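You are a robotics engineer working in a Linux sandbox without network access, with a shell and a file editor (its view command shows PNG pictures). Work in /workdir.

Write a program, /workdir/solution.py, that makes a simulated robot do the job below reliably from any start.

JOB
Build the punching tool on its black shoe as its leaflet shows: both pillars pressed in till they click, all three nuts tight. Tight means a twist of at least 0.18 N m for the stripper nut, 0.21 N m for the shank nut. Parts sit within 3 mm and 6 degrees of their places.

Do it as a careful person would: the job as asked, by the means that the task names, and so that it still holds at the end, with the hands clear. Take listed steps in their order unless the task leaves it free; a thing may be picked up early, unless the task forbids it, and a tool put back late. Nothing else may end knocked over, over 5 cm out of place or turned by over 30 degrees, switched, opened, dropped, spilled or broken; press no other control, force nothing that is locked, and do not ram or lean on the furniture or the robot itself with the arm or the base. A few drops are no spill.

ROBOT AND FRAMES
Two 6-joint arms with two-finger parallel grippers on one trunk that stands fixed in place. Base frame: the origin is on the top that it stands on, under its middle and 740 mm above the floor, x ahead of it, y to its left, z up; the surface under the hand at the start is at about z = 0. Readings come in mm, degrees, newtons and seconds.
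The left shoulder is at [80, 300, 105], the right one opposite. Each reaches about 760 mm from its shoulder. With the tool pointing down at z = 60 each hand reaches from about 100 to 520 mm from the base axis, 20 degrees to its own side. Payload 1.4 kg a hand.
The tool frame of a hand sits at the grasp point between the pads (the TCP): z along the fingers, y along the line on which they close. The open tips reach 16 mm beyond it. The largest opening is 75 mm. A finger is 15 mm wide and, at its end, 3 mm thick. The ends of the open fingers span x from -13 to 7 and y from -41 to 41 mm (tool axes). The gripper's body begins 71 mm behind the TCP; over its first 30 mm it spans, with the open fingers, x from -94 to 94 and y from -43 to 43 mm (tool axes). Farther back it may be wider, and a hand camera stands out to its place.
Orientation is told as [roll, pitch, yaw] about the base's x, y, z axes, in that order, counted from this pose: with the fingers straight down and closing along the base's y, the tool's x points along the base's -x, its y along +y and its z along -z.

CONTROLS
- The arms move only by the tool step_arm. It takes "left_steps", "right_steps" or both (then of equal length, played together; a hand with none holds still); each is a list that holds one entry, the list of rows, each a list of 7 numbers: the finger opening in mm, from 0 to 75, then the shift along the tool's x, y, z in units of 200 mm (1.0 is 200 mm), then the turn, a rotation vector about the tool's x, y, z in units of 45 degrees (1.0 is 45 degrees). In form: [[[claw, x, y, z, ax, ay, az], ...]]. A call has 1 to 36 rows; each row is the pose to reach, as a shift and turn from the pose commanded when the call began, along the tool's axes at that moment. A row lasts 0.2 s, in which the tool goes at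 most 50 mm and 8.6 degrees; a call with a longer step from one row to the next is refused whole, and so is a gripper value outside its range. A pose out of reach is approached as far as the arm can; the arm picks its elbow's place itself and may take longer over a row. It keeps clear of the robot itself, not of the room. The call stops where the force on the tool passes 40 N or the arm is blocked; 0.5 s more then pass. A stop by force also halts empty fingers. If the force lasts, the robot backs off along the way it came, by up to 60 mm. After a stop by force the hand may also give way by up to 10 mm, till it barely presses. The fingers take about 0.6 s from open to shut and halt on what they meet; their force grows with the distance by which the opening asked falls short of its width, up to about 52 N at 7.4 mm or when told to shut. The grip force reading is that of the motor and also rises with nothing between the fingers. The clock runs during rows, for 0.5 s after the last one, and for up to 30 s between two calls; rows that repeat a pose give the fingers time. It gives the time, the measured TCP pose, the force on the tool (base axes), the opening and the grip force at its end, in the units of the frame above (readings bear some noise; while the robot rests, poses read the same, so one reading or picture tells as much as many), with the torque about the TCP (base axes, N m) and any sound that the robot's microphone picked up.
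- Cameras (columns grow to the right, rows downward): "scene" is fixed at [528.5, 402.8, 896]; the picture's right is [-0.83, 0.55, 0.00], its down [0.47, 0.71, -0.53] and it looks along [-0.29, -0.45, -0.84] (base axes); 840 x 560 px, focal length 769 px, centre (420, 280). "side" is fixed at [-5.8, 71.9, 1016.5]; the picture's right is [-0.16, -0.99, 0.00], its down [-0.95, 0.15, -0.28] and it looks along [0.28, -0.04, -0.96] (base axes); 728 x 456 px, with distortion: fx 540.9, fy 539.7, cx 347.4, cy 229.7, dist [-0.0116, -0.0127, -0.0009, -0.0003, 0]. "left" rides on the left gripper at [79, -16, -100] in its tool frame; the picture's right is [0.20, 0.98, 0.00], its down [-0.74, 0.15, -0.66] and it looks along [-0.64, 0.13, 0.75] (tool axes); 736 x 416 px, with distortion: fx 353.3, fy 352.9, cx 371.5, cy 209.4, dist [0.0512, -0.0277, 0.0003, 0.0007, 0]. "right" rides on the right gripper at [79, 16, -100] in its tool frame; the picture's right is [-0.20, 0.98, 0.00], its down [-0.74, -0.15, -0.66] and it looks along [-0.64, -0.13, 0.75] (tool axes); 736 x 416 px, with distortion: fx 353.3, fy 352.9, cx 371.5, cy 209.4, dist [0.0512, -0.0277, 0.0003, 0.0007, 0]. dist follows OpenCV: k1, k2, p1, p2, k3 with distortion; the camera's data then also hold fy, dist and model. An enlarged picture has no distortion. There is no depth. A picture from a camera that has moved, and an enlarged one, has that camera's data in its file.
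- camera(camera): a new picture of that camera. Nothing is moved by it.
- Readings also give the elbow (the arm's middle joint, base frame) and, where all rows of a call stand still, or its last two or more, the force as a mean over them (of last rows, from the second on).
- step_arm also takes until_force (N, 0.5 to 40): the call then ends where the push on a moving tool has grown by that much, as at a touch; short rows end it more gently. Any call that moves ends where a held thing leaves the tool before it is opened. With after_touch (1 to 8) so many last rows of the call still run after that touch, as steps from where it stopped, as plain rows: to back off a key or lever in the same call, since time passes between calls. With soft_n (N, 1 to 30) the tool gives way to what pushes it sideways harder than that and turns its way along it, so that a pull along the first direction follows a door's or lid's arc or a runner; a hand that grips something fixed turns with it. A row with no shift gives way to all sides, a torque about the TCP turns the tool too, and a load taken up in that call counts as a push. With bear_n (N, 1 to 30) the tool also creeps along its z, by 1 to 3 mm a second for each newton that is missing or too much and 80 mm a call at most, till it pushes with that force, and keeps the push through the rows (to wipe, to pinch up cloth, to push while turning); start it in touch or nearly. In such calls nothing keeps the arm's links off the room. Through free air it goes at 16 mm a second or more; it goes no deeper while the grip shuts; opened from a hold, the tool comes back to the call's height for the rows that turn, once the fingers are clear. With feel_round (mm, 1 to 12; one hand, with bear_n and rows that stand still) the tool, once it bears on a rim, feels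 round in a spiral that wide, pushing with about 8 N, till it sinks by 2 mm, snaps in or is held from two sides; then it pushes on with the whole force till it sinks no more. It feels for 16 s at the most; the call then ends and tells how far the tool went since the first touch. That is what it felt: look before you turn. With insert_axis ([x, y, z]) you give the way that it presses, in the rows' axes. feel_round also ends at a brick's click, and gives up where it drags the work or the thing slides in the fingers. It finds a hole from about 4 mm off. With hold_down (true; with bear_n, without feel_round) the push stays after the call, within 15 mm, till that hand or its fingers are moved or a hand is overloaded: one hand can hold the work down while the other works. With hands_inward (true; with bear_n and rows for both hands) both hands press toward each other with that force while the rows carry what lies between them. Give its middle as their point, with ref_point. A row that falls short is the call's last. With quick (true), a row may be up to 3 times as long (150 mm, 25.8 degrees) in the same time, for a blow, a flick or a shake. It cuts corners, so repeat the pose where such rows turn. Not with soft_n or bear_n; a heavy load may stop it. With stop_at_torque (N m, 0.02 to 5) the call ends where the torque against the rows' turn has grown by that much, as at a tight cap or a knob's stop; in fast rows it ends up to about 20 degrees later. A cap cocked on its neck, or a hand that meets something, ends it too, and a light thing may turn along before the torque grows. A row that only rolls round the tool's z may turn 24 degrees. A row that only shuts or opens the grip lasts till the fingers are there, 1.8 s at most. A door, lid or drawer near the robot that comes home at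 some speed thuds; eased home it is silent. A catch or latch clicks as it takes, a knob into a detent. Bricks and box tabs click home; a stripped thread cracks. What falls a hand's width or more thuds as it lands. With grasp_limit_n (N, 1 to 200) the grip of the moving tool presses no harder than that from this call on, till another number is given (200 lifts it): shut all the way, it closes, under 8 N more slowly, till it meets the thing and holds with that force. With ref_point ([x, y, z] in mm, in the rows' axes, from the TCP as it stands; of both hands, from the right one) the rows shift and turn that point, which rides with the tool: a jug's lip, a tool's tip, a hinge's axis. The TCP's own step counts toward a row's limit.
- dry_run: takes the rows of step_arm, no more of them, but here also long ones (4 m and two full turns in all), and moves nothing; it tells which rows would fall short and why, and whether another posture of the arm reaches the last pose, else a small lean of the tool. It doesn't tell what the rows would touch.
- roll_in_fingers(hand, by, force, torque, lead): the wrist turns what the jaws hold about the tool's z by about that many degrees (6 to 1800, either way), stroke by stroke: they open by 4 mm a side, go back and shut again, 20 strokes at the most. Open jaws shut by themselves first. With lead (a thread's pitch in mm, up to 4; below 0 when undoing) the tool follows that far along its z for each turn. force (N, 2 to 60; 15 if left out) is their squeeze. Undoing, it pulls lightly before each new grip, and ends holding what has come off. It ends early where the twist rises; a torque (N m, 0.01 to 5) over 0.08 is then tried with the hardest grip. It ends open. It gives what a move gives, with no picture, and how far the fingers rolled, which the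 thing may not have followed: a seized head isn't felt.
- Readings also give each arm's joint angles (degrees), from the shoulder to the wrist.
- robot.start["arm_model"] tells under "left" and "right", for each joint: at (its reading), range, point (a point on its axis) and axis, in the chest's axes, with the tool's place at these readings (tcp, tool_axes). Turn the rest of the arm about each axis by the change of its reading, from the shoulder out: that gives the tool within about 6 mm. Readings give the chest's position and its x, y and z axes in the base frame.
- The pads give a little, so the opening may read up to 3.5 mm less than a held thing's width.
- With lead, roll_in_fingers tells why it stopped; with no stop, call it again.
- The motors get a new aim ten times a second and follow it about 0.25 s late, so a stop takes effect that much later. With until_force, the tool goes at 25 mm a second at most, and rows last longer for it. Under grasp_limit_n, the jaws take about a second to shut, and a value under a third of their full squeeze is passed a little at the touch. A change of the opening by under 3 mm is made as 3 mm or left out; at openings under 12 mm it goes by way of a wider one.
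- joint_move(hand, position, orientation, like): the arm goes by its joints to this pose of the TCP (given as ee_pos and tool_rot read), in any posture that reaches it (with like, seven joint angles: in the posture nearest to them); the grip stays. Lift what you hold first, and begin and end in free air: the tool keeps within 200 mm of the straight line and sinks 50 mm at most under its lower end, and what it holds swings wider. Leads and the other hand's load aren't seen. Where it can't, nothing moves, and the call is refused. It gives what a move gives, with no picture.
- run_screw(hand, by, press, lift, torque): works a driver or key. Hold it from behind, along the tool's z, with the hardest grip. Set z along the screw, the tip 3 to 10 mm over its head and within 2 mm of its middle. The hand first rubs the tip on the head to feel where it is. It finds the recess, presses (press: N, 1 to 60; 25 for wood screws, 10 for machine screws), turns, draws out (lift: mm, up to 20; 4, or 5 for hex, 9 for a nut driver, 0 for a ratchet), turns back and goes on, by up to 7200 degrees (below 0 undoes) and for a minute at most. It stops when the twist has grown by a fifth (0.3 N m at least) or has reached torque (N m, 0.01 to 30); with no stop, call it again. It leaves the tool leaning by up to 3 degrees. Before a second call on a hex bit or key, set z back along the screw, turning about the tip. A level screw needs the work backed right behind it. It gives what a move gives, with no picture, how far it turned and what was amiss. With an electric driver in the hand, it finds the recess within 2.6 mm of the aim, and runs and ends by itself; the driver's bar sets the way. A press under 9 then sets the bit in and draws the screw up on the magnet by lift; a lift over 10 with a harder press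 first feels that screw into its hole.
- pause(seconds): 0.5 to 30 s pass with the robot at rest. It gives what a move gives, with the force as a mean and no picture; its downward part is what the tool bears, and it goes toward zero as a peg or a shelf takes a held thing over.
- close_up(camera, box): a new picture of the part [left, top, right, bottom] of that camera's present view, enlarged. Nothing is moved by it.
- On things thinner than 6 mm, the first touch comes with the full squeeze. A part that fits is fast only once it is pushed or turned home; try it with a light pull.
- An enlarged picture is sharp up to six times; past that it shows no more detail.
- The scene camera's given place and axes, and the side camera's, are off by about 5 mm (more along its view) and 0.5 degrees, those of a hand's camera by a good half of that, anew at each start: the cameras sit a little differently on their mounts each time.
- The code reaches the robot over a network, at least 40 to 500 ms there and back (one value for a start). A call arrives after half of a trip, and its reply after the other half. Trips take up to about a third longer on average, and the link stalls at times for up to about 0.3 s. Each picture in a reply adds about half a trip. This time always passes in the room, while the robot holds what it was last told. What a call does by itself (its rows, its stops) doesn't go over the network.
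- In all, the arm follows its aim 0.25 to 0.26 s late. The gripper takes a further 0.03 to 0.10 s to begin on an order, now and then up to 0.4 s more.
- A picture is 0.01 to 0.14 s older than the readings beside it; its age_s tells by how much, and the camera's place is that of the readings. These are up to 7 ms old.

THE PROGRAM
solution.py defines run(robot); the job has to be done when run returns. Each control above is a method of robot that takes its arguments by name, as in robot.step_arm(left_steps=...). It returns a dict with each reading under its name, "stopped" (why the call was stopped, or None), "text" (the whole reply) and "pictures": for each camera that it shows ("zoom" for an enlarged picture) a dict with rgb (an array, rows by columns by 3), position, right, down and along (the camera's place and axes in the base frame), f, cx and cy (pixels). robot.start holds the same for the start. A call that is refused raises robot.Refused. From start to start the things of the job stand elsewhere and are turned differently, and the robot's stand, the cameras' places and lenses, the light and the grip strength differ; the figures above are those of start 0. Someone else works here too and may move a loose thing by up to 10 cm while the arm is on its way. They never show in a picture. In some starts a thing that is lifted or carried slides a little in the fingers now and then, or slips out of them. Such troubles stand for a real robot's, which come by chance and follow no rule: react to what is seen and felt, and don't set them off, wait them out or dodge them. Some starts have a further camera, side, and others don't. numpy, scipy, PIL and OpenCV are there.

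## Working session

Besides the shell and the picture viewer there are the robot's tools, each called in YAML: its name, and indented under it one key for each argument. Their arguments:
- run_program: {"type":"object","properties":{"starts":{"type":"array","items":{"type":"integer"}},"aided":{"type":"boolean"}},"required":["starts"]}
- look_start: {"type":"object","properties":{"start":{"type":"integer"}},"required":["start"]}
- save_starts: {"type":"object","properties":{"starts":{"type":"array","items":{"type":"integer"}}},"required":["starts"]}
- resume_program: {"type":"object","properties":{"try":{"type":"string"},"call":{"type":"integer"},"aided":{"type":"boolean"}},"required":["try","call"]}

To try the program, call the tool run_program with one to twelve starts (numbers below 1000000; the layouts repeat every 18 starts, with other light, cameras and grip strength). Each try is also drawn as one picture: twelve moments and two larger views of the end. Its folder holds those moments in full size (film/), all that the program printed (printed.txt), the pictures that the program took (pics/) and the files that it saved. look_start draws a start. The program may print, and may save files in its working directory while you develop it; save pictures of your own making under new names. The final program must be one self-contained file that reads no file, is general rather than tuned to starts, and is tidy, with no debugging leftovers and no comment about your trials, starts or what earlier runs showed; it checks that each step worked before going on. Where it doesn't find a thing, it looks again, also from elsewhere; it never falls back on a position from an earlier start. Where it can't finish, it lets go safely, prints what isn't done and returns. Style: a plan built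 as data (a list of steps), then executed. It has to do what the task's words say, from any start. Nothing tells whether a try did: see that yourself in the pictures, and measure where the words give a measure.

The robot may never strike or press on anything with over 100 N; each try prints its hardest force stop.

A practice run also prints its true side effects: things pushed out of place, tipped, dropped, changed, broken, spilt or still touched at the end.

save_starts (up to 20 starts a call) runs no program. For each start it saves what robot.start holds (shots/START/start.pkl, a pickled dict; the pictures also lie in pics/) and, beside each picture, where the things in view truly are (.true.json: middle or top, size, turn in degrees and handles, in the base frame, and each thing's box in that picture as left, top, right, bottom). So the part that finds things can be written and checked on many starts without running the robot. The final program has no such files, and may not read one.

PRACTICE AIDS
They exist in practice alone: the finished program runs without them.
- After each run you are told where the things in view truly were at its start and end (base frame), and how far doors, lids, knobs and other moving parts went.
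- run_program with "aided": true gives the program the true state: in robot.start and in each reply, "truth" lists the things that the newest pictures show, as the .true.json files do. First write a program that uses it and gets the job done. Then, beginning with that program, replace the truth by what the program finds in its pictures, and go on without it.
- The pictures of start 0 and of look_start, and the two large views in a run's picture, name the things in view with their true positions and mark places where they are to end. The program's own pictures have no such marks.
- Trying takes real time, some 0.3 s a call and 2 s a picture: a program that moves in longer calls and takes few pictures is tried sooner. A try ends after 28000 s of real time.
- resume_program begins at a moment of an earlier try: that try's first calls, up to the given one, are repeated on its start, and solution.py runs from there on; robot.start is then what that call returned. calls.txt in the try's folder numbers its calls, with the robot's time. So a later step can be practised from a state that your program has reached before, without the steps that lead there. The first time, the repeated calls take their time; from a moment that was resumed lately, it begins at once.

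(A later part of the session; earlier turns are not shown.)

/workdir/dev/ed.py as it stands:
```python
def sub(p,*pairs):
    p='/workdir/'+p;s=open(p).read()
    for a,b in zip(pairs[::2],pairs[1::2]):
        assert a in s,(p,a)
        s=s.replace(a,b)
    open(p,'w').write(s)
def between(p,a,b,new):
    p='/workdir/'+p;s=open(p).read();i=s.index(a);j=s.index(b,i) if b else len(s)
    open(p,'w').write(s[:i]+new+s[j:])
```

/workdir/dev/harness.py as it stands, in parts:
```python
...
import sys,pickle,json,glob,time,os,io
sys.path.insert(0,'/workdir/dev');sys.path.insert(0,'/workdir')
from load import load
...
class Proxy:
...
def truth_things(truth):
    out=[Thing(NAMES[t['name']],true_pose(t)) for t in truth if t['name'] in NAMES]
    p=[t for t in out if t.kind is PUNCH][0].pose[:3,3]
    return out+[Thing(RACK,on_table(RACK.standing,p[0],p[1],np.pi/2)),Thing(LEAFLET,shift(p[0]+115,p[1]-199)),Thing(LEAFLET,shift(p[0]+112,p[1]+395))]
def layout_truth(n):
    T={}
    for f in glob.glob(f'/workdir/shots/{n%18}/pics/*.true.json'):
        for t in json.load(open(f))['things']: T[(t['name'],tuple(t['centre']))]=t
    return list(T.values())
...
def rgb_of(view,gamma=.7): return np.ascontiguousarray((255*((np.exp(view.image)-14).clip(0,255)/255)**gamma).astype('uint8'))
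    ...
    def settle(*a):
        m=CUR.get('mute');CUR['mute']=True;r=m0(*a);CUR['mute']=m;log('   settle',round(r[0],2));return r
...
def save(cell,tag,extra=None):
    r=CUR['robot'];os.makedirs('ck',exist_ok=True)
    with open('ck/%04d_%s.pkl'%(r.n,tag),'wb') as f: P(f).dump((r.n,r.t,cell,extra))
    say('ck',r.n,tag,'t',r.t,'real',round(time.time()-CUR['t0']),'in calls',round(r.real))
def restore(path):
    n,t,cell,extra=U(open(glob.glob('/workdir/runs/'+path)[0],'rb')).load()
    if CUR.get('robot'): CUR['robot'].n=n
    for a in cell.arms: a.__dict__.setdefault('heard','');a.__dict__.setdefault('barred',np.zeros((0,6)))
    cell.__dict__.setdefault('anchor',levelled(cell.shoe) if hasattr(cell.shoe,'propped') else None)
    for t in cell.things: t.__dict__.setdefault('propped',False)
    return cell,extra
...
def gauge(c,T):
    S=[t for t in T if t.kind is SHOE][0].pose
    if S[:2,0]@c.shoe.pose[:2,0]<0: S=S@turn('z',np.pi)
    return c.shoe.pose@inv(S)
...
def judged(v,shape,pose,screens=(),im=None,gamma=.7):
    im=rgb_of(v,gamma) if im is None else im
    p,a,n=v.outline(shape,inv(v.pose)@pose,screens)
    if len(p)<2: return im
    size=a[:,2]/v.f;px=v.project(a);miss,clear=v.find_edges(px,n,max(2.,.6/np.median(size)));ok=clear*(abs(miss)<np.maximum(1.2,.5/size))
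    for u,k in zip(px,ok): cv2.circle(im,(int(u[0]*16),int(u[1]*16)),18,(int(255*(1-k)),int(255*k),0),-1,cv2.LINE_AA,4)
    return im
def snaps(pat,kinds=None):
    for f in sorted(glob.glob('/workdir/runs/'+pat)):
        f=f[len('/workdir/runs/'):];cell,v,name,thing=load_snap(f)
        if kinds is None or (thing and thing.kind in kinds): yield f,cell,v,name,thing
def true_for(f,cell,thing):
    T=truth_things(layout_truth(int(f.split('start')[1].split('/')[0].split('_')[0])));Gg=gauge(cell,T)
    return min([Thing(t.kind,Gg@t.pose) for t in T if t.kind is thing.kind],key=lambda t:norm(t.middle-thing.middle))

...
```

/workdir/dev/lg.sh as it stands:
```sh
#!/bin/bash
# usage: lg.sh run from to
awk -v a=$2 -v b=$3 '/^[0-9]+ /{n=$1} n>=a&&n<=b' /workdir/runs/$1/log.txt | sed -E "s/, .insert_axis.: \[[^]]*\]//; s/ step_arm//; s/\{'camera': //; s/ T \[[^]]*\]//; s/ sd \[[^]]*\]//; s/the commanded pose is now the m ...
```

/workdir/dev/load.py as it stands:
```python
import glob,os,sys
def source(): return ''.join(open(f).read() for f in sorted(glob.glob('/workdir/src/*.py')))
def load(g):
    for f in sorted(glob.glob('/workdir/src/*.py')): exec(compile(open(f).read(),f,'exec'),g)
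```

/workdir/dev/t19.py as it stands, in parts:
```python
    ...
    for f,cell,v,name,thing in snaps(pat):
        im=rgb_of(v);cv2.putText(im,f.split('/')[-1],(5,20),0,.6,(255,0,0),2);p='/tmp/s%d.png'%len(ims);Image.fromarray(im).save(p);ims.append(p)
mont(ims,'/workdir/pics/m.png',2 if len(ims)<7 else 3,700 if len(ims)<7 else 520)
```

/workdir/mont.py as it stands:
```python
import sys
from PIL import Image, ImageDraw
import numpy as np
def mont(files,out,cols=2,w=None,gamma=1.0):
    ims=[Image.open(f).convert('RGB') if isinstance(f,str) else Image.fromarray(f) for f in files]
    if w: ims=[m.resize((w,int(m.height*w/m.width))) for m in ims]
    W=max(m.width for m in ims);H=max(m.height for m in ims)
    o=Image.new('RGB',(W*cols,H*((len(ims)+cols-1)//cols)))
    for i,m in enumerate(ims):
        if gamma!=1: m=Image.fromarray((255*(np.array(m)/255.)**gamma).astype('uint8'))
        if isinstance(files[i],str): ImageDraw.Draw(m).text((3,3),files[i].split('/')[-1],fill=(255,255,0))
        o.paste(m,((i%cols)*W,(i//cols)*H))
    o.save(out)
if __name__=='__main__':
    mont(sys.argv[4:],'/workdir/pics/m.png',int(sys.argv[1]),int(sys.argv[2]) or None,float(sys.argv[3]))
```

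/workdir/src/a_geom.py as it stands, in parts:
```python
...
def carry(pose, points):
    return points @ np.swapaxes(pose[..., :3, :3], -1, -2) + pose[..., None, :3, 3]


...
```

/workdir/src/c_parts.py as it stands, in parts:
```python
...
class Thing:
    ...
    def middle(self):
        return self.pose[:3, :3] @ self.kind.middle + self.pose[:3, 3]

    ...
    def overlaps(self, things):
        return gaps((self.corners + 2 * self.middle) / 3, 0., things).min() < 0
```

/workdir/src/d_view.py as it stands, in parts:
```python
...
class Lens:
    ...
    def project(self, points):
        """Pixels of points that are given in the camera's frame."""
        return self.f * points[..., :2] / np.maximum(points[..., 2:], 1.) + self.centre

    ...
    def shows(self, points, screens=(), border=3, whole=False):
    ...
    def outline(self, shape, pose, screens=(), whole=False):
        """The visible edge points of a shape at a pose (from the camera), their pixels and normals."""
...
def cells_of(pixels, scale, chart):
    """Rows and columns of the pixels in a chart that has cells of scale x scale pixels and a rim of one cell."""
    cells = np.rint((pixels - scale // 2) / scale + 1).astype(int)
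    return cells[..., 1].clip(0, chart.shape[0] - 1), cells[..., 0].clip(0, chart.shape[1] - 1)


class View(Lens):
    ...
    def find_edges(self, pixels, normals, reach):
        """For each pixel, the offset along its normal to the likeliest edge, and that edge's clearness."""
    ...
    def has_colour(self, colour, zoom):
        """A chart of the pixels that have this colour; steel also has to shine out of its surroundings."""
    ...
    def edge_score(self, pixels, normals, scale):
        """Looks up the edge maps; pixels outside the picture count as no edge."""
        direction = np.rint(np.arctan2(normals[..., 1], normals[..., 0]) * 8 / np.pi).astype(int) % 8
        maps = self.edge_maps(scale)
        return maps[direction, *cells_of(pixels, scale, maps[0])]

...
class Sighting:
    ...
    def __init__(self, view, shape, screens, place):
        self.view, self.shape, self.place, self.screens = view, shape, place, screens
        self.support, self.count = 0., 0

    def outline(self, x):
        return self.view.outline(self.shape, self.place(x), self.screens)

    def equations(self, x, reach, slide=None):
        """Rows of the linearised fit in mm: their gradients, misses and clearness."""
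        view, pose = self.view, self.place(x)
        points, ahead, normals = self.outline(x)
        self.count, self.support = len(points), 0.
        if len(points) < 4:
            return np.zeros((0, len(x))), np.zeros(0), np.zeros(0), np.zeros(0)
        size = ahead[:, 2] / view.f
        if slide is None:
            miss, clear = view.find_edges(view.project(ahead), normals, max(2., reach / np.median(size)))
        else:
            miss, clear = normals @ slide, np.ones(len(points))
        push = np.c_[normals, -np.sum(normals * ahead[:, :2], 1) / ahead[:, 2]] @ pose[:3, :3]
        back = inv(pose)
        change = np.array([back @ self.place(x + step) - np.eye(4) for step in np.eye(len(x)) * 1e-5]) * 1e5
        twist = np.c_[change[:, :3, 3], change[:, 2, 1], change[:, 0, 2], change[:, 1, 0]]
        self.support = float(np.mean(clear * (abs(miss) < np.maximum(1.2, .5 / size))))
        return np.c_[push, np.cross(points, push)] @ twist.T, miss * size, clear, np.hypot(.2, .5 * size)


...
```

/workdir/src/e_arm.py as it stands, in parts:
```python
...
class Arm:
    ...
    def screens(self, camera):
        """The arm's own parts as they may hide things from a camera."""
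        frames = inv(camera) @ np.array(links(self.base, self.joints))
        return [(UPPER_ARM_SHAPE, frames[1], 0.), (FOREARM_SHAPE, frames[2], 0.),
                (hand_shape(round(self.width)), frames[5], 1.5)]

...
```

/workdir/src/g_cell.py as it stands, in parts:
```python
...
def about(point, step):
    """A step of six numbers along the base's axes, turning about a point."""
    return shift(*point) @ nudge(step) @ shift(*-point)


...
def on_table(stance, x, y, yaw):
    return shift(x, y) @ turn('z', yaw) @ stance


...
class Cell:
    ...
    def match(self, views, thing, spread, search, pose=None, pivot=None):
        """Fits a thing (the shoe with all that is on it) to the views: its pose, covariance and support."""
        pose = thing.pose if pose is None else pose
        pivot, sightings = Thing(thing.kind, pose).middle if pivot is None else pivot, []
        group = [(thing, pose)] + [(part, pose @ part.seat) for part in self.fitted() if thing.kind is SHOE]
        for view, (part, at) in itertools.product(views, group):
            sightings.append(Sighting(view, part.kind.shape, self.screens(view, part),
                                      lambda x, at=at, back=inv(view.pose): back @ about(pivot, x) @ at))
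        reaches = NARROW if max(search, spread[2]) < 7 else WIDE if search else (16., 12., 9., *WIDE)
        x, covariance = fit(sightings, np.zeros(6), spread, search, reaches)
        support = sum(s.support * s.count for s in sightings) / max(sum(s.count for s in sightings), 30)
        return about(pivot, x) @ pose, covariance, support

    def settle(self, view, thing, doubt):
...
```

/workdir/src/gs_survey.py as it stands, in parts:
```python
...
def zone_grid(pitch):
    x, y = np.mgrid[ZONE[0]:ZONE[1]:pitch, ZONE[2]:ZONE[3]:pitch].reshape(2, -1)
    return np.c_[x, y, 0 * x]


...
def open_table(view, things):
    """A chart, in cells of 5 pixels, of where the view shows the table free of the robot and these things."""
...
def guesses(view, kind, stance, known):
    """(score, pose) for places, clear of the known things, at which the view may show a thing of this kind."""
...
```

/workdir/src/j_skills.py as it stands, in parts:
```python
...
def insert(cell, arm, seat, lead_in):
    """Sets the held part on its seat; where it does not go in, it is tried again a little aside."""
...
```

```bash
cd /workdir; grep -E "^(G\[|LEG|STEP|>>)" runs/039_start57/log.txt | head -20 | cut -c1-330; grep -E "^(G\[|LEG)" runs/034_start39/log.txt | head -4| cut -c1-330; dev/lg.sh 039_start56 146 158 200 | grep -v '   fit'; grep -c circle runs/039_start56/log.txt; grep -E "AT .* (feel_in|circle|sink)|STEP" runs/039_start56/log.txt | tr -s ' ' | tr '\n' ';' | sed 's/STEP/\n/g' | grep AT | cut -c1-250; cat dev/t14.py
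```

```text
STEP 0 find the shoe
STEP 1 find the parts
G[10 -1  3] leafl[-4 21  0] leafl[15  3  0] plate[-3 -1  0] bar[0 1 0] nut[0 1 0] nut[-1  2  0] sprin[3 1 0] sprin[2 3 0] shank[ 1 -2  0]a0 pilla[0 2 0]a0 die[-1  1  0] rack[2 0 0] punch[ 4 -4  0] pilla[ -21 -229    0]a0
STEP 2 set the die into the shoe
LEG die right tilt 0 cost 4.3 seat 0s
STEP 3 lay the stripper bar on the studs
>> ! 3 286 there is no way to bring the stripper bar to its seat mount/next_leg/next_leg/first_leg
>> ! 3 290 there is no way to bring the stripper bar to its seat mount/next_leg/next_leg/first_leg
>> ! 3 292 there is no way to bring the stripper bar to its seat mount/next_leg/next_leg/first_leg
>> ! 3 294 there is no way to bring the stripper bar to its seat mount/next_leg/next_leg/first_leg
>> ! 3 296 there is no way to bring the stripper bar to its seat mount/next_leg/next_leg/first_leg
>> GAVE UP at 3 lay the stripper bar on the studs
G[ 9 -1  2] leafl[-2 21  0] leafl[13 -3  0] plate[-3 -2  1] rack[2 0 0] punch[ 2 -1  0] bar[-2  0 -1] nut[-1  1  0] nut[-1  1  0] sprin[1 1 0] sprin[4 2 0] shank[0 0 0]a0 pilla[0 1 0]a0 pilla[3 2 0]a0 die[-2  1  1]
LEG die right tilt 0 cost 4.3 seat 0s
LEG stripper bar right tilt 22 cost 3.1 seat 0s
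LEG stripper nut left tilt 15 cost 2.2 seat 1s
146 left t 220.4 rows 4  [306.3, 208.7, 126.2] [18.5, -2.7, -28.8] F [3.1, -2.3, 1.8] w 75.0 0.0  
147 close_up 'left', 'box': [165, 19, 442, 175]}
   settle 0.69
LOOK spring [325.  207.5  22. ] [-0.39  1.51  0.1 ] True False
ck 147 2 t 220.4 real 199
G[10 -3  6] leafl[-1 57  0] leafl[10  3  0] plate[-3 -4  0] rack[3 2 0] punch[2 2 0] bar[ 2 -3  0] nut[ 0 -6  0] nut[-2 -3  0] sprin[ 1 -1  0] sprin[2 3 0] shank[-12   1  -1]a0 pilla[ 2 -1  0]a0 pilla
STEP 2 set the die into the shoe
LEG die left tilt 0 cost 3.8 seat 1s
148 left t 222.5 rows 1  [305.6, 208.0, 126.3] [18.5, -2.7, -28.6] F [1.0, -0.6, 0.3] w 47.0 0.1  
150 left t 225.1 rows 8  [345.7, 33.7, 78.4] [1.7, -4.0, -77.6] F [-3.2, 4.4, -0.7] w 47.0 0.0  
151 close_up 'left', 'box': [237, 30, 508, 183]}
   settle 0.83
LOOK die [358.33  49.98  11.23] [-0.66  1.43 -0.01] True False
153 left t 227.7 rows 6  [343.8, 37.9, 28.7] [1.8, -3.5, -77.4] F [1.0, -0.3, 0.6] w 47.0 0.0  
154 left t 229.0 rows 1 {'grasp_limit_n': 200} [343.4, 37.8, 27.4] [1.8, -3.5, -77.4] F [0.4, -0.2, 1.7] w 0.0 40.6  
>> ! 2 154 the fingers missed the die mount/take
155 joint_move left t 229.9 rows 0  [343.3, 37.5, 28.1] [1.8, -3.5, -77.4] F [0.4, -1.4, -0.6] w 0.0 40.3  
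157 left t 231.4 rows 3  [343.9, 38.2, 51.0] [1.7, -3.3, -77.4] F [-0.9, 0.1, -2.0] w 0.0 41.0  
158 joint_move right t 232.4 rows 0  [188.6, -343.1, 208.7] [2.5, -33.5, -24.0] F [-0.4, -0.2, -2.3] w 75.0 0.0  
3
 2 set the die into the shoe; AT [ 0.2 -0.4 6.1] feel_in; AT [-0.3 -0.7 0.1] sink;
 3 lay the stripper bar on the studs; AT [ 0.3 -0.6 16.6] feel_in; AT [ 0.2 -0.7 -0.5] sink;
 4 put on the first stripper nut; AT [ 0.3 -0.2 2.8] feel_in; AT [-1. -0.5 -1.3] circle;
 6 put on the second stripper nut; AT [-1.1 -0.3 0.1] feel_in;
 8 stand the first pillar in its bore; AT [ 0. 0.1 10.8] feel_in; AT [ 1.6 -1.4 3.8] circle; AT [ 1.3 -0.9 0.5] sink;
 10 stand the second pillar in its bore; AT [ 0.7 0.2 12.5] feel_in; AT [-2.8 -3.9 0.7] circle;
 12 slip the first spring over its pillar; AT [ 0.5 -0.3 74.6] feel_in; AT [ 1.9 -0.5 -3. ] sink;
 13 slip the second spring over its pillar; AT [-0.4 -0.6 75. ] feel_in; AT [1.1 1.3 0.2] sink;
 14 slide the punch plate onto the pillars; AT [ 0.6 -0.2 31. ] feel_in; AT [ 1.8 -0.3 2.5] sink;
 15 drop the punch through the plate; AT [-0. 0.2 51.4] feel_in; AT [ 0.2 -1.2 5.5] sink;
 16 put on the shank nut; AT [-0.6 0.5 8.4] feel_in; AT [-3.3 -1.1 -1.9] sink;
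from harness import *
c,_=restore(sys.argv[1]);c.fences.pop(UNSEEN,None);c.last_seen=None
for step in PLAN:
    if step.action is mount:
        kind,seats,lead=step.arguments;t0=time.time()
        taken=[t.seat[:2,3] for t in c.fitted() if t.kind is kind];seats=[s for s in seats if not any(np.allclose(s[:2,3],p) for p in taken)];o=[]
        for _ in range(5):
            try: l=next_leg(c,[t for t in c.loose() if t.kind is kind],seats,lead)
            except Trouble as e: o.append(str(e));break
            o.append('%s %s %d c%.1f'%(l.thing.kind.name[-6:],l.arm.name[0],l.grasp.tilt/DEG,l.cost));l.thing.pose=l.end.pose;l.thing.propped=False
            if l.end.seat is not None: l.thing.seat=l.end.seat;break
        print(' > '.join(o),'%.0fs'%(time.time()-t0),end=' | ')
    if step.action is tighten:
        nut=not_yet_fast(c,step.arguments[0]);nut.fast=True
        try: h=Screwing(c,nut,nut.seat,1);print('sweep',h.arm.name[0],int(np.ptp(h.spins)/DEG),round(h.hand[0,2],2),end=' | ')
        except Trouble as e: print(e,end=' | ')
        nut.seat=shift(*nut.seat[:2,3],step.arguments[1]);nut.pose=c.shoe.pose@nut.seat
print()
```

```bash
cd /workdir; grep -n -B2 "LOOK pillar" runs/039_start57/log.txt | grep -v -- '^--' | cut -d- -f2- | cut -c1-110 | paste - - - | sed -E "s/\{'camera': //; s/'box.*\}//" | cut -c1-200; cat > /tmp/t.py <<'E'
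import sys;sys.path.insert(0,'/workdir/dev')
from harness import *
ims=[]
for f,cell,v,name,thing in snaps('039_start57/snaps/*look_at*',[PILLAR]):
    s,pose,pr=cell.settle(v,thing,16)
    im=judged(v,PILLAR.shape,pose,cell.screens(v,thing));cv2.putText(im,f.split('/')[-1][:4]+' %.2f'%s,(5,30),0,1,(255,0,0),2);p='/tmp/s%d.png'%len(ims);Image.fromarray(im).save(p);ims.append(p)
mont(ims,'/workdir/pics/m.png',4,450)
E
OMP_NUM_THREADS=1 python /tmp/t.py
```

```text
125 close_up 'right', 	   settle 0.44	52.39  10.92] [0. 0. 0.] False False
128 close_up 'right', 	   settle 0.36	52.39  10.92] [0. 0. 0.] False False
131 close_up 'right', 	   settle 0.87	29.98  10.92] [ 0.39  3.32 -0.28] True False
154 close_up 'left', 	   settle 0.32	321:LOOK pillar [442.5   24.89  10.92] [0. 0. 0.] False False
157 close_up 'left', 	   settle 0.48	325:LOOK pillar [442.5   24.89  10.92] [0. 0. 0.] False False
171 close_up 'right', 	   settle 0.23	17.39  10.92] [0. 0. 0.] False False
174 close_up 'right', 	   settle 0.22	17.39  10.92] [0. 0. 0.] False False
238 close_up 'left', 	   settle 0.4	302.61   10.92] [0. 0. 0.] False False
241 close_up 'left', 	   settle 0.37	302.61   10.92] [0. 0. 0.] False False
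249 close_up 'right', 	   settle 0.34	125.    49.5] [0. 0. 0.] False False
252 close_up 'right', 	   settle 0.46	125.    49.5] [0. 0. 0.] False False
255 close_up 'right', 	   settle 0.55	262.5    10.92] [-7.78  5.48 -0.04] True False
```

View /workdir/pics/m.png

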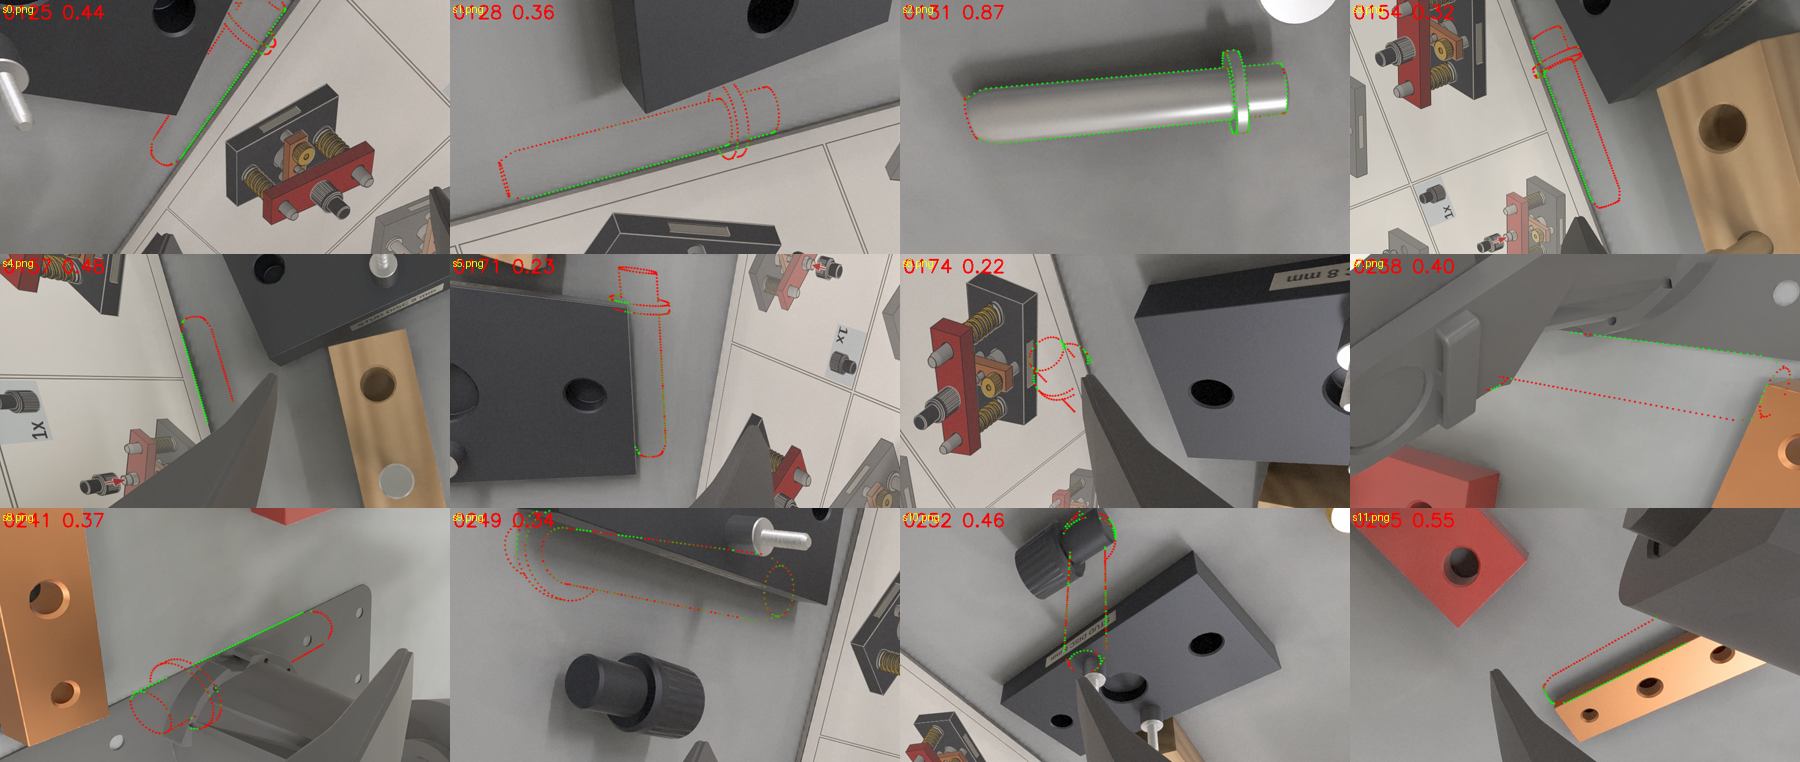

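```bash
cd /workdir; sed -n '/^class View/,/^class Sighting/p' src/d_view.py; cat > /tmp/t.py <<'E'
import sys;sys.path.insert(0,'/workdir/dev')
from harness import *
c,_=restore('039_start57/ck/*s02.pkl');T=truth_things(layout_truth(57));Gg=gauge(c,T)
P=[Thing(PILLAR,Gg@t.pose) for t in T if t.kind is PILLAR];P=max(P,key=lambda t:t.middle[1])
ims=[];known=[t for t in c.things if t.kind is not PILLAR]+[Thing(WALL,c.fences[WALL])]
for f,cell,v,name,thing in snaps('039_start57/snaps/*scan*'):
    a=carry(inv(v.pose),P.middle[None])
    if not v.shows(a,border=0,whole=True)[0]: continue
    g=guesses(v,PILLAR,PILLAR.lying,known);near=[s for s,p in g if norm(Thing(PILLAR,p).middle-P.middle)<20]
    print(f[-13:],'dist',int(a[0,2]),'true',round(max(near,default=0),2),'best',round(max([s for s,p in g],default=0),2))
    u=v.project(a)[0].astype(int);im=rgb_of(v);im=np.pad(im,((90,90),(90,90),(0,0)))[u[1]:u[1]+180,u[0]:u[0]+180];p='/tmp/s%s.png'%f[-13:-9];Image.fromarray(im).resize((360,360)).save(p);ims.append(p)
mont(ims,'/workdir/pics/m.png',5,340)
E
OMP_NUM_THREADS=1 python /tmp/t.py
```

```text
class View(Lens):
    """One picture, free of distortion."""

    def __init__(self, picture):
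        super().__init__(picture)
        rgb = picture['rgb']
        if picture.get('dist') is not None:
            lens = np.array([[self.f, 0, self.centre[0]], [0, picture['fy'], self.centre[1]], [0, 0, 1]])
            plain = lens.copy()
            plain[1, 1] = self.f
            rgb = cv2.undistort(rgb, lens, np.array(picture['dist'], float), None, plain)
        self.image = np.log(rgb.astype(np.float32) + 14)
        self.answers = {}

    def find_edges(self, pixels, normals, reach):
        """For each pixel, the offset along its normal to the likeliest edge, and that edge's clearness."""
        stride = max(1., reach / 14)
        count = int(np.ceil(reach / stride)) + 3
        image = self.blurred(.6 * round(stride) + .15)
        offsets = np.arange(-count, count + 1) * stride
        grid = (pixels[:, None, None] + offsets[:, None, None] * normals[:, None, None]
                + np.arange(-3, 4)[:, None] * stride * (normals[:, ::-1] * [1, -1])[:, None, None])
        grid = grid.reshape(len(pixels), -1, 2).astype(np.float32)
        samples = cv2.remap(image, grid, None, cv2.INTER_LINEAR, borderMode=cv2.BORDER_REPLICATE)
        profile = samples.reshape(len(pixels), len(offsets), -1, 3).mean(2)
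        slope = norm(profile[:, 2:] - profile[:, :-2], axis=2)
        before, middle, after = slope[:, :-2], slope[:, 1:-1], slope[:, 2:]
        floor = max(.045, 2.2 * np.percentile(slope, 30))
        clear = np.where((middle >= before) & (middle > after), middle ** 2 / (middle ** 2 + floor ** 2), 0)
        offsets = offsets[2:-2]
        best = np.argmax(clear * middle ** .25 * np.exp(-.7 * (offsets / reach) ** 2), 1)
        pick = np.arange(len(pixels)), best
        bend = np.minimum(before[pick] - 2 * middle[pick] + after[pick], -1e-6)
        return offsets[best] + stride * np.clip((before[pick] - after[pick]) / (2 * bend), -.5, .5), clear[pick]

    def blurred(self, sigma):
        if sigma not in self.answers:
            self.answers[sigma] = cv2.GaussianBlur(self.image, (0, 0), sigma)
        return self.answers[sigma]

    def has_colour(self, colour, zoom):
        """A chart of the pixels that have this colour; steel also has to shine out of its surroundings."""
        red, green, blue = cv2.split(self.blurred(1.15))
        tints = np.dstack([green, red - green, green - blue])
        off = tints - np.median(tints[:len(tints) // 2:5, ::5], (0, 1)) - colour
        same = (abs(off[..., 0]) < .65) & (norm(off[..., 1:], axis=2) < .1 + .3 * norm(colour[1:]))
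        if colour is STEEL:
            same &= cv2.morphologyEx(green, cv2.MORPH_TOPHAT, np.ones((int(28 * zoom),) * 2)) > .14
        return np.pad(same.astype(np.float32), 1)

    def edge_maps(self, scale):
        """How clearly an edge runs through each cell of scale x scale pixels, for 8 directions."""
        if ('edges', scale) not in self.answers:
            image = cv2.GaussianBlur(self.image, (0, 0), .55 * scale + .25)
            image = image[scale // 2::scale, scale // 2::scale]
            gx, gy = (cv2.Sobel(image, cv2.CV_32F, k, 1 - k) / 4 for k in (1, 0))
            floor = max(.08, 2.5 * float(np.median(norm(gx, axis=2))))
            maps = []
            for angle in np.arange(8) * np.pi / 8:
                cos, sin = np.float32(np.cos(angle)), np.float32(np.sin(angle))
                across = ((gx * cos + gy * sin) ** 2).sum(2)
                along = ((gy * cos - gx * sin) ** 2).sum(2)
                clear = (across - 2 * along).clip(0) / (across + along + floor ** 2)
                maps.append(np.pad(clear - .5 * cv2.blur(clear, (11, 11)), 1))
            self.answers['edges', scale] = np.array(maps, np.float32)
        return self.answers['edges', scale]

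    def edge_score(self, pixels, normals, scale):
        """Looks up the edge maps; pixels outside the picture count as no edge."""
        direction = np.rint(np.arctan2(normals[..., 1], normals[..., 0]) * 8 / np.pi).astype(int) % 8
        maps = self.edge_maps(scale)
        return maps[direction, *cells_of(pixels, scale, maps[0])]

    def best_slide(self, outlines, reach):
        """The shift in the picture, of up to reach pixels, that lays the outlines best on its edges."""
        pixels = self.project(np.vstack([o[1] for o in outlines]))
        normals = np.vstack([o[2] for o in outlines])
        if len(pixels) < 8:
            return np.zeros(2)
        thin, scale = 1 + len(pixels) // 260, int(np.clip(reach // 22, 2, 6))
        steps = np.arange(-int(reach / scale), int(reach / scale) + 1) * scale
        slides = np.stack(np.meshgrid(steps, steps), -1).reshape(-1, 2)
        score = self.edge_score(pixels[::thin] + slides[:, None], normals[::thin], scale).mean(1)
        return slides[np.argmax(score * (1 - .2 * (norm(slides, axis=1) / reach) ** 2))].astype(float)


class Sighting:
0060_scan.pkl dist 316 true 0.13 best 0.21
0063_scan.pkl dist 385 true 0.19 best 0.22
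0066_scan.pkl dist 241 true 0.16 best 0.16
0069_scan.pkl dist 294 true 0 best 0.34
0072_scan.pkl dist 331 true 0.15 best 0.15
0185_scan.pkl dist 324 true 0.2 best 0.32
0188_scan.pkl dist 324 true 0.17 best 0.19
0191_scan.pkl dist 281 true 0.19 best 0.19
0197_scan.pkl dist 407 true 0 best 0.21
```

View /workdir/pics/m.png

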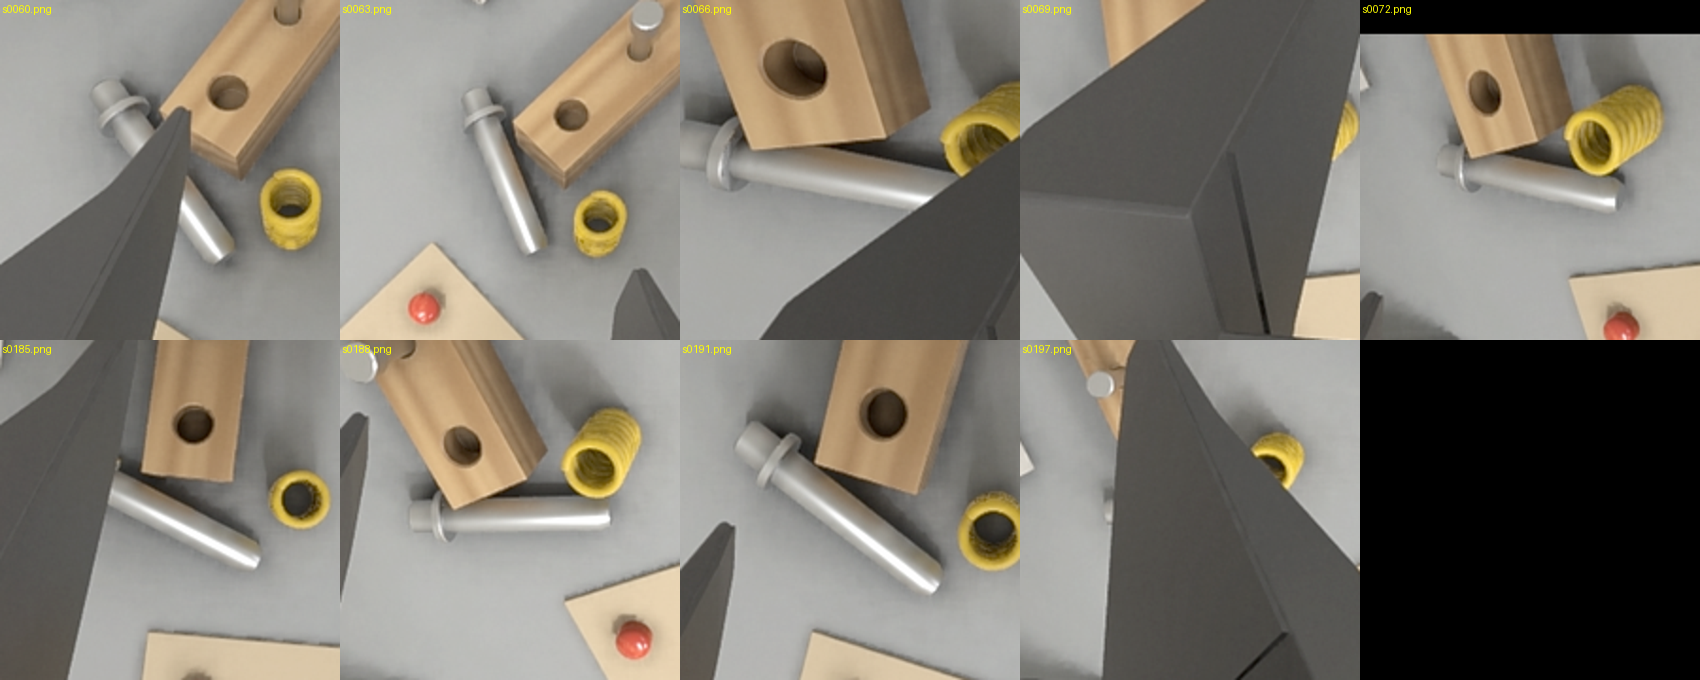

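```bash
cd /workdir; ls runs | tr '\n' ' '; cat > dev/t30.py <<'E'
# close looks of the survey: support, weaker half, visible share; true or false
from harness import *
out=[]
for run in sys.argv[1:]:
    ck=glob.glob('/workdir/runs/'+run+'/ck/*s02.pkl')
    if not ck: continue
    end=int(ck[0].split('/')[-1][:4]);n=int(run.split('start')[1])
    for f,cell,v,name,thing in snaps(run+'/snaps/*look_at*'):
        if int(f.split('/')[-1][:4])>end or thing.kind in (RACK,SHOE): continue
        s,pose,pr=cell.settle(v,thing,16)
        t=true_for(f,cell,Thing(thing.kind,pose));d=norm(t.middle-Thing(thing.kind,pose).middle)
        p,a,nn=v.outline(thing.kind.shape,inv(v.pose)@pose,cell.screens(v,thing))
        if len(p)<4: continue
        whole=len(v.outline(thing.kind.shape,inv(v.pose)@pose,whole=True)[0])
        size=a[:,2]/v.f;px=v.project(a);miss,clear=v.find_edges(px,nn,max(2.,.6/np.median(size)));ok=clear*(abs(miss)<np.maximum(1.2,.5/size))
        c=px-px.mean(0);side=c@np.linalg.svd(c,full_matrices=False)[2][1]>0
        out.append((thing.kind.name,d<14,s,min(ok[side].mean(),ok[~side].mean()),len(p)/whole,f))
pickle.dump(out,open('/tmp/looks_%d.pkl'%os.getpid(),'wb'))
E
cd dev; rm -f /tmp/looks_*; (OMP_NUM_THREADS=1 python t30.py 027_start18 027_start32 027_start27 027_start34 030_start37 030_start42 039_start56 &  OMP_NUM_THREADS=1 python t30.py 034_start37 034_start38 034_start39 034_start42 039_start57; wait); cat > /tmp/s.py <<'E'
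import glob,pickle,numpy as np
L=sum((pickle.load(open(f,'rb')) for f in glob.glob('/tmp/looks_*')),[])
for k in sorted({l[0] for l in L}):
    T=sorted([l for l in L if l[0]==k and l[1]],key=lambda l:l[2]+l[3]);F=sorted([l for l in L if l[0]==k and not l[1]],key=lambda l:-l[2]-l[3])
    f=lambda X:' '.join('%.2f/%.2f/%.1f'%l[2:5] for l in X[:5])
    print(k,len(T),'TRUE',f(T),'|',len(F),'FALSE',f(F))
E
python /tmp/s.py
```

```text
002_start0 003_start4 004_start0 005_start0 006_start0 006_start13 006_start7 007_start0 008_start0 009_start0 010_start0 011_start0 012_start0 013_start0 014_start0 015_start0 016_start0 017_start0 018_start0 019_start0 020_start0 021_start0 022_start0 023_start0 024_start19 024_start21 024_start27 024_start32 025_start18 025_start19 025_start22 025_start27 025_start32 025_start34 026_start19 026_start27 026_start32 026_start34 027_start18 027_start19 027_start22 027_start27 027_start32 027_start34 028_start19 028_start27 029_start37 029_start38 029_start39 029_start40 029_start41 029_start42 029_start43 029_start44 029_start45 030_start37 030_start42 031_start37 032_start37 033_start37 034_start37 034_start38 034_start39 034_start42 035_start42 036_start42 037_start42 038_start42 039_start56 039_start57 die 12 TRUE 0.85/0.75/1.0 0.86/0.81/1.0 0.86/0.83/1.0 0.88/0.86/1.0 0.88/0.86/1.0 | 0 FALSE 
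pillar 24 TRUE 0.37/0.29/1.0 0.42/0.39/0.9 0.66/0.44/0.8 0.65/0.65/0.8 0.72/0.62/1.0 | 12 FALSE 0.49/0.49/0.8 0.46/0.46/0.7 0.55/0.14/0.4 0.34/0.26/0.9 0.40/0.16/0.5
punch 12 TRUE 0.57/0.49/0.2 0.79/0.71/0.8 0.83/0.79/1.0 0.85/0.83/0.8 0.87/0.84/0.7 | 6 FALSE 0.40/0.40/1.0 0.39/0.37/1.0 0.41/0.20/1.0 0.30/0.27/0.9 0.22/0.19/1.0
punch plate 12 TRUE 0.59/0.52/0.8 0.66/0.66/0.6 0.71/0.71/1.0 0.75/0.75/0.8 0.77/0.74/0.6 | 0 FALSE 
shank nut 12 TRUE 0.87/0.80/1.0 0.85/0.82/1.0 0.87/0.83/1.0 0.88/0.83/1.0 0.90/0.87/1.0 | 0 FALSE 
spring 24 TRUE 0.56/0.39/1.0 0.61/0.44/1.0 0.63/0.49/1.0 0.63/0.60/1.0 0.66/0.60/1.0 | 0 FALSE 
stripper bar 12 TRUE 0.68/0.66/1.0 0.74/0.70/1.0 0.77/0.68/1.0 0.75/0.74/1.0 0.78/0.72/1.0 | 0 FALSE 
stripper nut 24 TRUE 0.65/0.53/1.0 0.72/0.70/1.0 0.77/0.66/1.0 0.79/0.71/1.0 0.77/0.74/1.0 | 0 FALSE 
```

```bash
cd /workdir; cat > /tmp/e.py <<'E'
from ed import *
sub('src/d_view.py','''        self.support, self.count = 0., 0
''','''        self.support, self.count = 0., 0  # the share of its outline's points that lie on edges, and their number
        self.weaker_side = 0.  # that share on the side of the outline where it is less
''','''        self.count, self.support = len(points), 0.
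''','''        self.count, self.support, self.weaker_side = len(points), 0., 0.
''','''        self.support = float(np.mean(clear * (abs(miss) < np.maximum(1.2, .5 / size))))
''','''        hits = clear * (abs(miss) < np.maximum(1.2, .5 / size))
        self.support, self.weaker_side = hits.mean(), min(hits[side].mean() for side in sides(view.project(ahead)))
''','''class Sighting:''','''def sides(pixels):
    """Splits the points of an outline lengthwise into two halves."""
    offsets = pixels - pixels.mean(0)
    return np.array_split(np.argsort(offsets @ np.linalg.svd(offsets, full_matrices=False)[2][1]), 2)


class Sighting:''')
sub('src/g_cell.py','''        return about(pivot, x) @ pose, covariance, support
''','''        if thing.kind.grips:  # one straight edge must not pass for a part
            support = min(support, sightings[0].weaker_side + .25)
        return about(pivot, x) @ pose, covariance, support
''')
E
cd dev; PYTHONPATH=. python /tmp/e.py; cat > t31.py <<'E'
# ranking of guesses in the first scan: ghosts ranked above each true part, for several scores
from harness import *
def gs(view,kind,stance,known):
    back, grain = inv(view.pose), max(2., norm(kind.size) / 60)
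    places, middle = zone_grid(1.25 * grain), Thing(kind, stance).middle
    ahead = carry(back, places + middle)
    keep = view.shows(ahead, border=0, whole=True) & (ahead[:, 2] < grain * view.f)
    if not keep.any(): return []
    zoom = view.f / np.median(ahead[keep, 2])
    scale, coloured = max(1, round(grain * zoom)), view.has_colour(kind.colour, zoom)
    share = cv2.blur(coloured, (1 + int(kind.size.min() * zoom),) * 2)
    keep &= share[cells_of(view.project(ahead), 1, share)] > .25
    if not keep.any(): return []
    free = open_table(view, known)
    places = places[keep & free[cells_of(view.project(ahead), 5, free)]]
    sweep = (0, 2 * np.pi if stance is kind.lying else 1e-3 if kind.round else np.pi)
    tiles, found = places // (60 * grain), []
    for tile, yaw in itertools.product(np.unique(tiles, axis=0), np.arange(*sweep, 4 * grain / kind.size.max())):
        group = places[(tiles == tile).all(1)];centre = group.mean(0)
        _, points, normals = view.outline(kind.shape, back @ on_table(stance, *centre[:2], yaw), whole=True)
        if len(points) < 8: continue
        thin = 1 + len(points) // 70
        pixels = view.project(points[::thin] + ((group - centre) @ back[:3, :3].T)[:, None])
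        shown = free[cells_of(pixels, 5, free)]
        inner = coloured[cells_of(.6 * pixels + .4 * pixels.mean(1, keepdims=True), 1, coloured)]
        edges = view.edge_score(pixels, normals[::thin], scale)
        w=(.25+.75*shown);col=(inner*shown).sum(1)/w.sum(1);e=(edges*shown).sum(1)/w.sum(1)
        h=np.array([(edges*shown)[:,s].sum(1)/w[:,s].sum(1) for s in sides(pixels[0])]).clip(0)
        S=np.array([e*col,np.sqrt(h.prod(0))*col,h.min(0)*col,h.min(0)*np.sqrt(col),np.sqrt(h.prod(0)*col)])
        found.append([(s.max(),on_table(stance,*group[s.argmax(),:2],yaw)) for s in S])
    return found
for run in sys.argv[1:]:
    c,_=restore(run+'/ck/*s02.pkl');n=int(run.split('start')[1]);T=truth_things(layout_truth(n));Gg=gauge(c,T)
    first=int(sorted(glob.glob('/workdir/runs/'+run+'/snaps/*look_at*'))[0].split('/')[-1][:4])
    V=[v for f,cell,v,name,thing in snaps(run+'/snaps/*scan*') if int(f.split('/')[-1][:4])<first];o=[]
    for kind,later in ((PILLAR,(PILLAR,DIE)),(DIE,(DIE,)),(SHANK,(SHANK,PILLAR,DIE)),(NUT,(NUT,SPRING,SHANK,PILLAR,DIE)),(SPRING,(SPRING,SHANK,PILLAR,DIE))):
        known=[t for t in c.things if t.kind not in later]+[Thing(WALL,c.fences[WALL])]
        tr=[Thing(kind,Gg@t.pose) for t in T if t.kind is kind];F=[g for v in V for g in gs(v,kind,kind.usual,known)];r=[]
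        for k in range(5):
            seen=[];left=list(tr);ghosts=0;low=0
            for s,p in sorted((g[k] for g in F),key=lambda g:-g[0]):
                t=Thing(kind,p)
                if not left or ghosts>30: break
                if t.overlaps(known+[x for x in tr if x not in left]) or any(norm(m-t.middle)<12 for m in seen): continue
                hit=[x for x in left if norm(x.middle-t.middle)<16];seen.append(t.middle)
                if hit: left.remove(hit[0]);low=s
                else: ghosts+=1
            r.append('%d(%d)'%(ghosts+99*len(left),low*100))
        o.append(kind.name[-5:]+' '+' '.join(r))
    print(run[-2:],' | '.join(o),flush=True)
E
(OMP_NUM_THREADS=1 python t31.py 027_start18 027_start32 027_start27 027_start34 027_start19 027_start22 039_start56 > /tmp/a.txt &  OMP_NUM_THREADS=1 python t31.py 034_start37 034_start38 034_start39 034_start42 039_start57 > /tmp/b.txt; wait); cat /tmp/a.txt /tmp/b.txt
```

```text
37 illar 0(35) 0(34) 0(33) 0(34) 0(36) | die 0(64) 0(63) 0(57) 0(58) 0(65) | k nut 0(46) 1(45) 1(42) 2(41) 2(43) | r nut 0(65) 0(65) 0(64) 0(65) 0(65) | pring 2(45) 2(45) 2(43) 2(49) 2(51)
38 illar 0(24) 0(25) 0(23) 0(27) 0(29) | die 0(50) 0(50) 0(46) 0(50) 0(54) | k nut 0(44) 0(44) 0(43) 0(45) 0(51) | r nut 0(66) 0(66) 0(63) 0(64) 0(66) | pring 0(52) 0(52) 0(51) 0(55) 0(56)
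39 illar 0(34) 0(34) 0(29) 0(30) 0(35) | die 0(58) 0(58) 0(56) 0(60) 0(62) | k nut 0(46) 0(46) 0(46) 0(46) 0(47) | r nut 0(64) 0(64) 0(63) 0(63) 0(64) | pring 0(58) 0(58) 0(55) 0(58) 0(60)
42 illar 5(20) 1(20) 1(20) 0(27) 1(28) | die 0(52) 0(51) 0(47) 0(50) 0(54) | k nut 0(53) 0(52) 0(46) 0(47) 0(54) | r nut 0(62) 0(62) 0(60) 0(63) 0(65) | pring 0(40) 0(39) 0(37) 0(45) 0(48)
57 illar 7(19) 5(19) 5(16) 1(22) 0(24) | die 0(61) 0(60) 0(56) 0(60) 0(64) | k nut 0(39) 0(39) 0(38) 0(38) 0(39) | r nut 0(61) 0(61) 0(61) 0(63) 0(63) | pring 0(46) 0(45) 0(41) 0(46) 0(51)Traceback (most recent call last):
  File "/workdir/dev/t31.py", line 37, in <module>
    known=[t for t in c.things if t.kind not in later]+[Thing(WALL,c.fences[WALL])]
                                                                   ~~~~~~~~^^^^^^
KeyError: <harness.Kind object at 0x7f7b7be23040>
```

```bash
cd /workdir/dev; sed -i 's/Thing(WALL,c.fences\[WALL\])/Thing(WALL,shift(c.all_of(LEAFLET)[0].pose[0,3]+193))/' t31.py; (OMP_NUM_THREADS=1 python t31.py 027_start18 027_start32 027_start27 039_start56 > /tmp/a.txt 2>&1 &  OMP_NUM_THREADS=1 python t31.py 027_start34 027_start19 027_start22 > /tmp/b.txt 2>&1; wait); cat /tmp/a.txt /tmp/b.txt | cut -c1-260
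```

```text
18 illar 1(23) 2(22) 2(21) 1(25) 0(28) | die 0(59) 0(59) 0(57) 0(61) 0(62) | k nut 0(56) 0(56) 0(56) 0(57) 0(57) | r nut 0(57) 0(57) 0(57) 0(57) 0(57) | pring 0(61) 0(61) 0(60) 0(62) 0(64)
32 illar 1(29) 1(28) 1(27) 1(28) 1(29) | die 0(44) 0(43) 0(40) 0(42) 0(45) | k nut 0(47) 0(47) 0(46) 0(46) 0(47) | r nut 0(63) 0(63) 0(61) 0(63) 0(66) | pring 0(53) 0(53) 0(53) 0(59) 0(60)
27 illar 0(31) 0(31) 0(28) 0(28) 0(31) | die 0(53) 0(53) 0(50) 0(54) 0(57) | k nut 0(52) 0(51) 0(46) 0(47) 0(52) | r nut 1(42) 1(40) 1(37) 0(43) 0(46) | pring 0(63) 0(63) 0(61) 0(62) 0(64)
56 illar 0(33) 0(33) 0(32) 0(33) 0(34) | die 0(50) 0(49) 0(43) 0(49) 0(53) | k nut 0(45) 0(45) 0(44) 0(49) 0(51) | r nut 0(62) 0(62) 0(59) 0(59) 0(62) | pring 0(61) 0(61) 0(59) 0(62) 0(65)
34 illar 0(33) 0(33) 0(30) 0(31) 0(34) | die 0(49) 0(48) 0(43) 0(45) 0(52) | k nut 0(44) 0(44) 0(41) 0(41) 0(44) | r nut 0(62) 0(62) 0(60) 0(62) 0(63) | pring 0(54) 0(54) 0(53) 0(56) 0(57)
19 illar 0(33) 0(33) 0(31) 0(32) 0(35) | die 0(56) 0(56) 0(49) 0(51) 0(57) | k nut 0(44) 0(43) 0(36) 0(36) 0(43) | r nut 0(63) 0(63) 0(63) 0(65) 0(66) | pring 0(52) 0(51) 0(49) 0(52) 0(54)
Traceback (most recent call last):
  File "/workdir/dev/t31.py", line 33, in <module>
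    c,_=restore(run+'/ck/*s02.pkl');n=int(run.split('start')[1]);T=truth_things(layout_truth(n));Gg=gauge(c,T)
        ~~~~~~~^^^^^^^^^^^^^^^^^^^^
  File "/workdir/dev/harness.py", line 116, in restore
    n,t,cell,extra=U(open(glob.glob('/workdir/runs/'+path)[0],'rb')).load()
                          ~~~~~~~~~~~~~~~~~~~~~~~~~~~~~~~~^^^
IndexError: list index out of range
```

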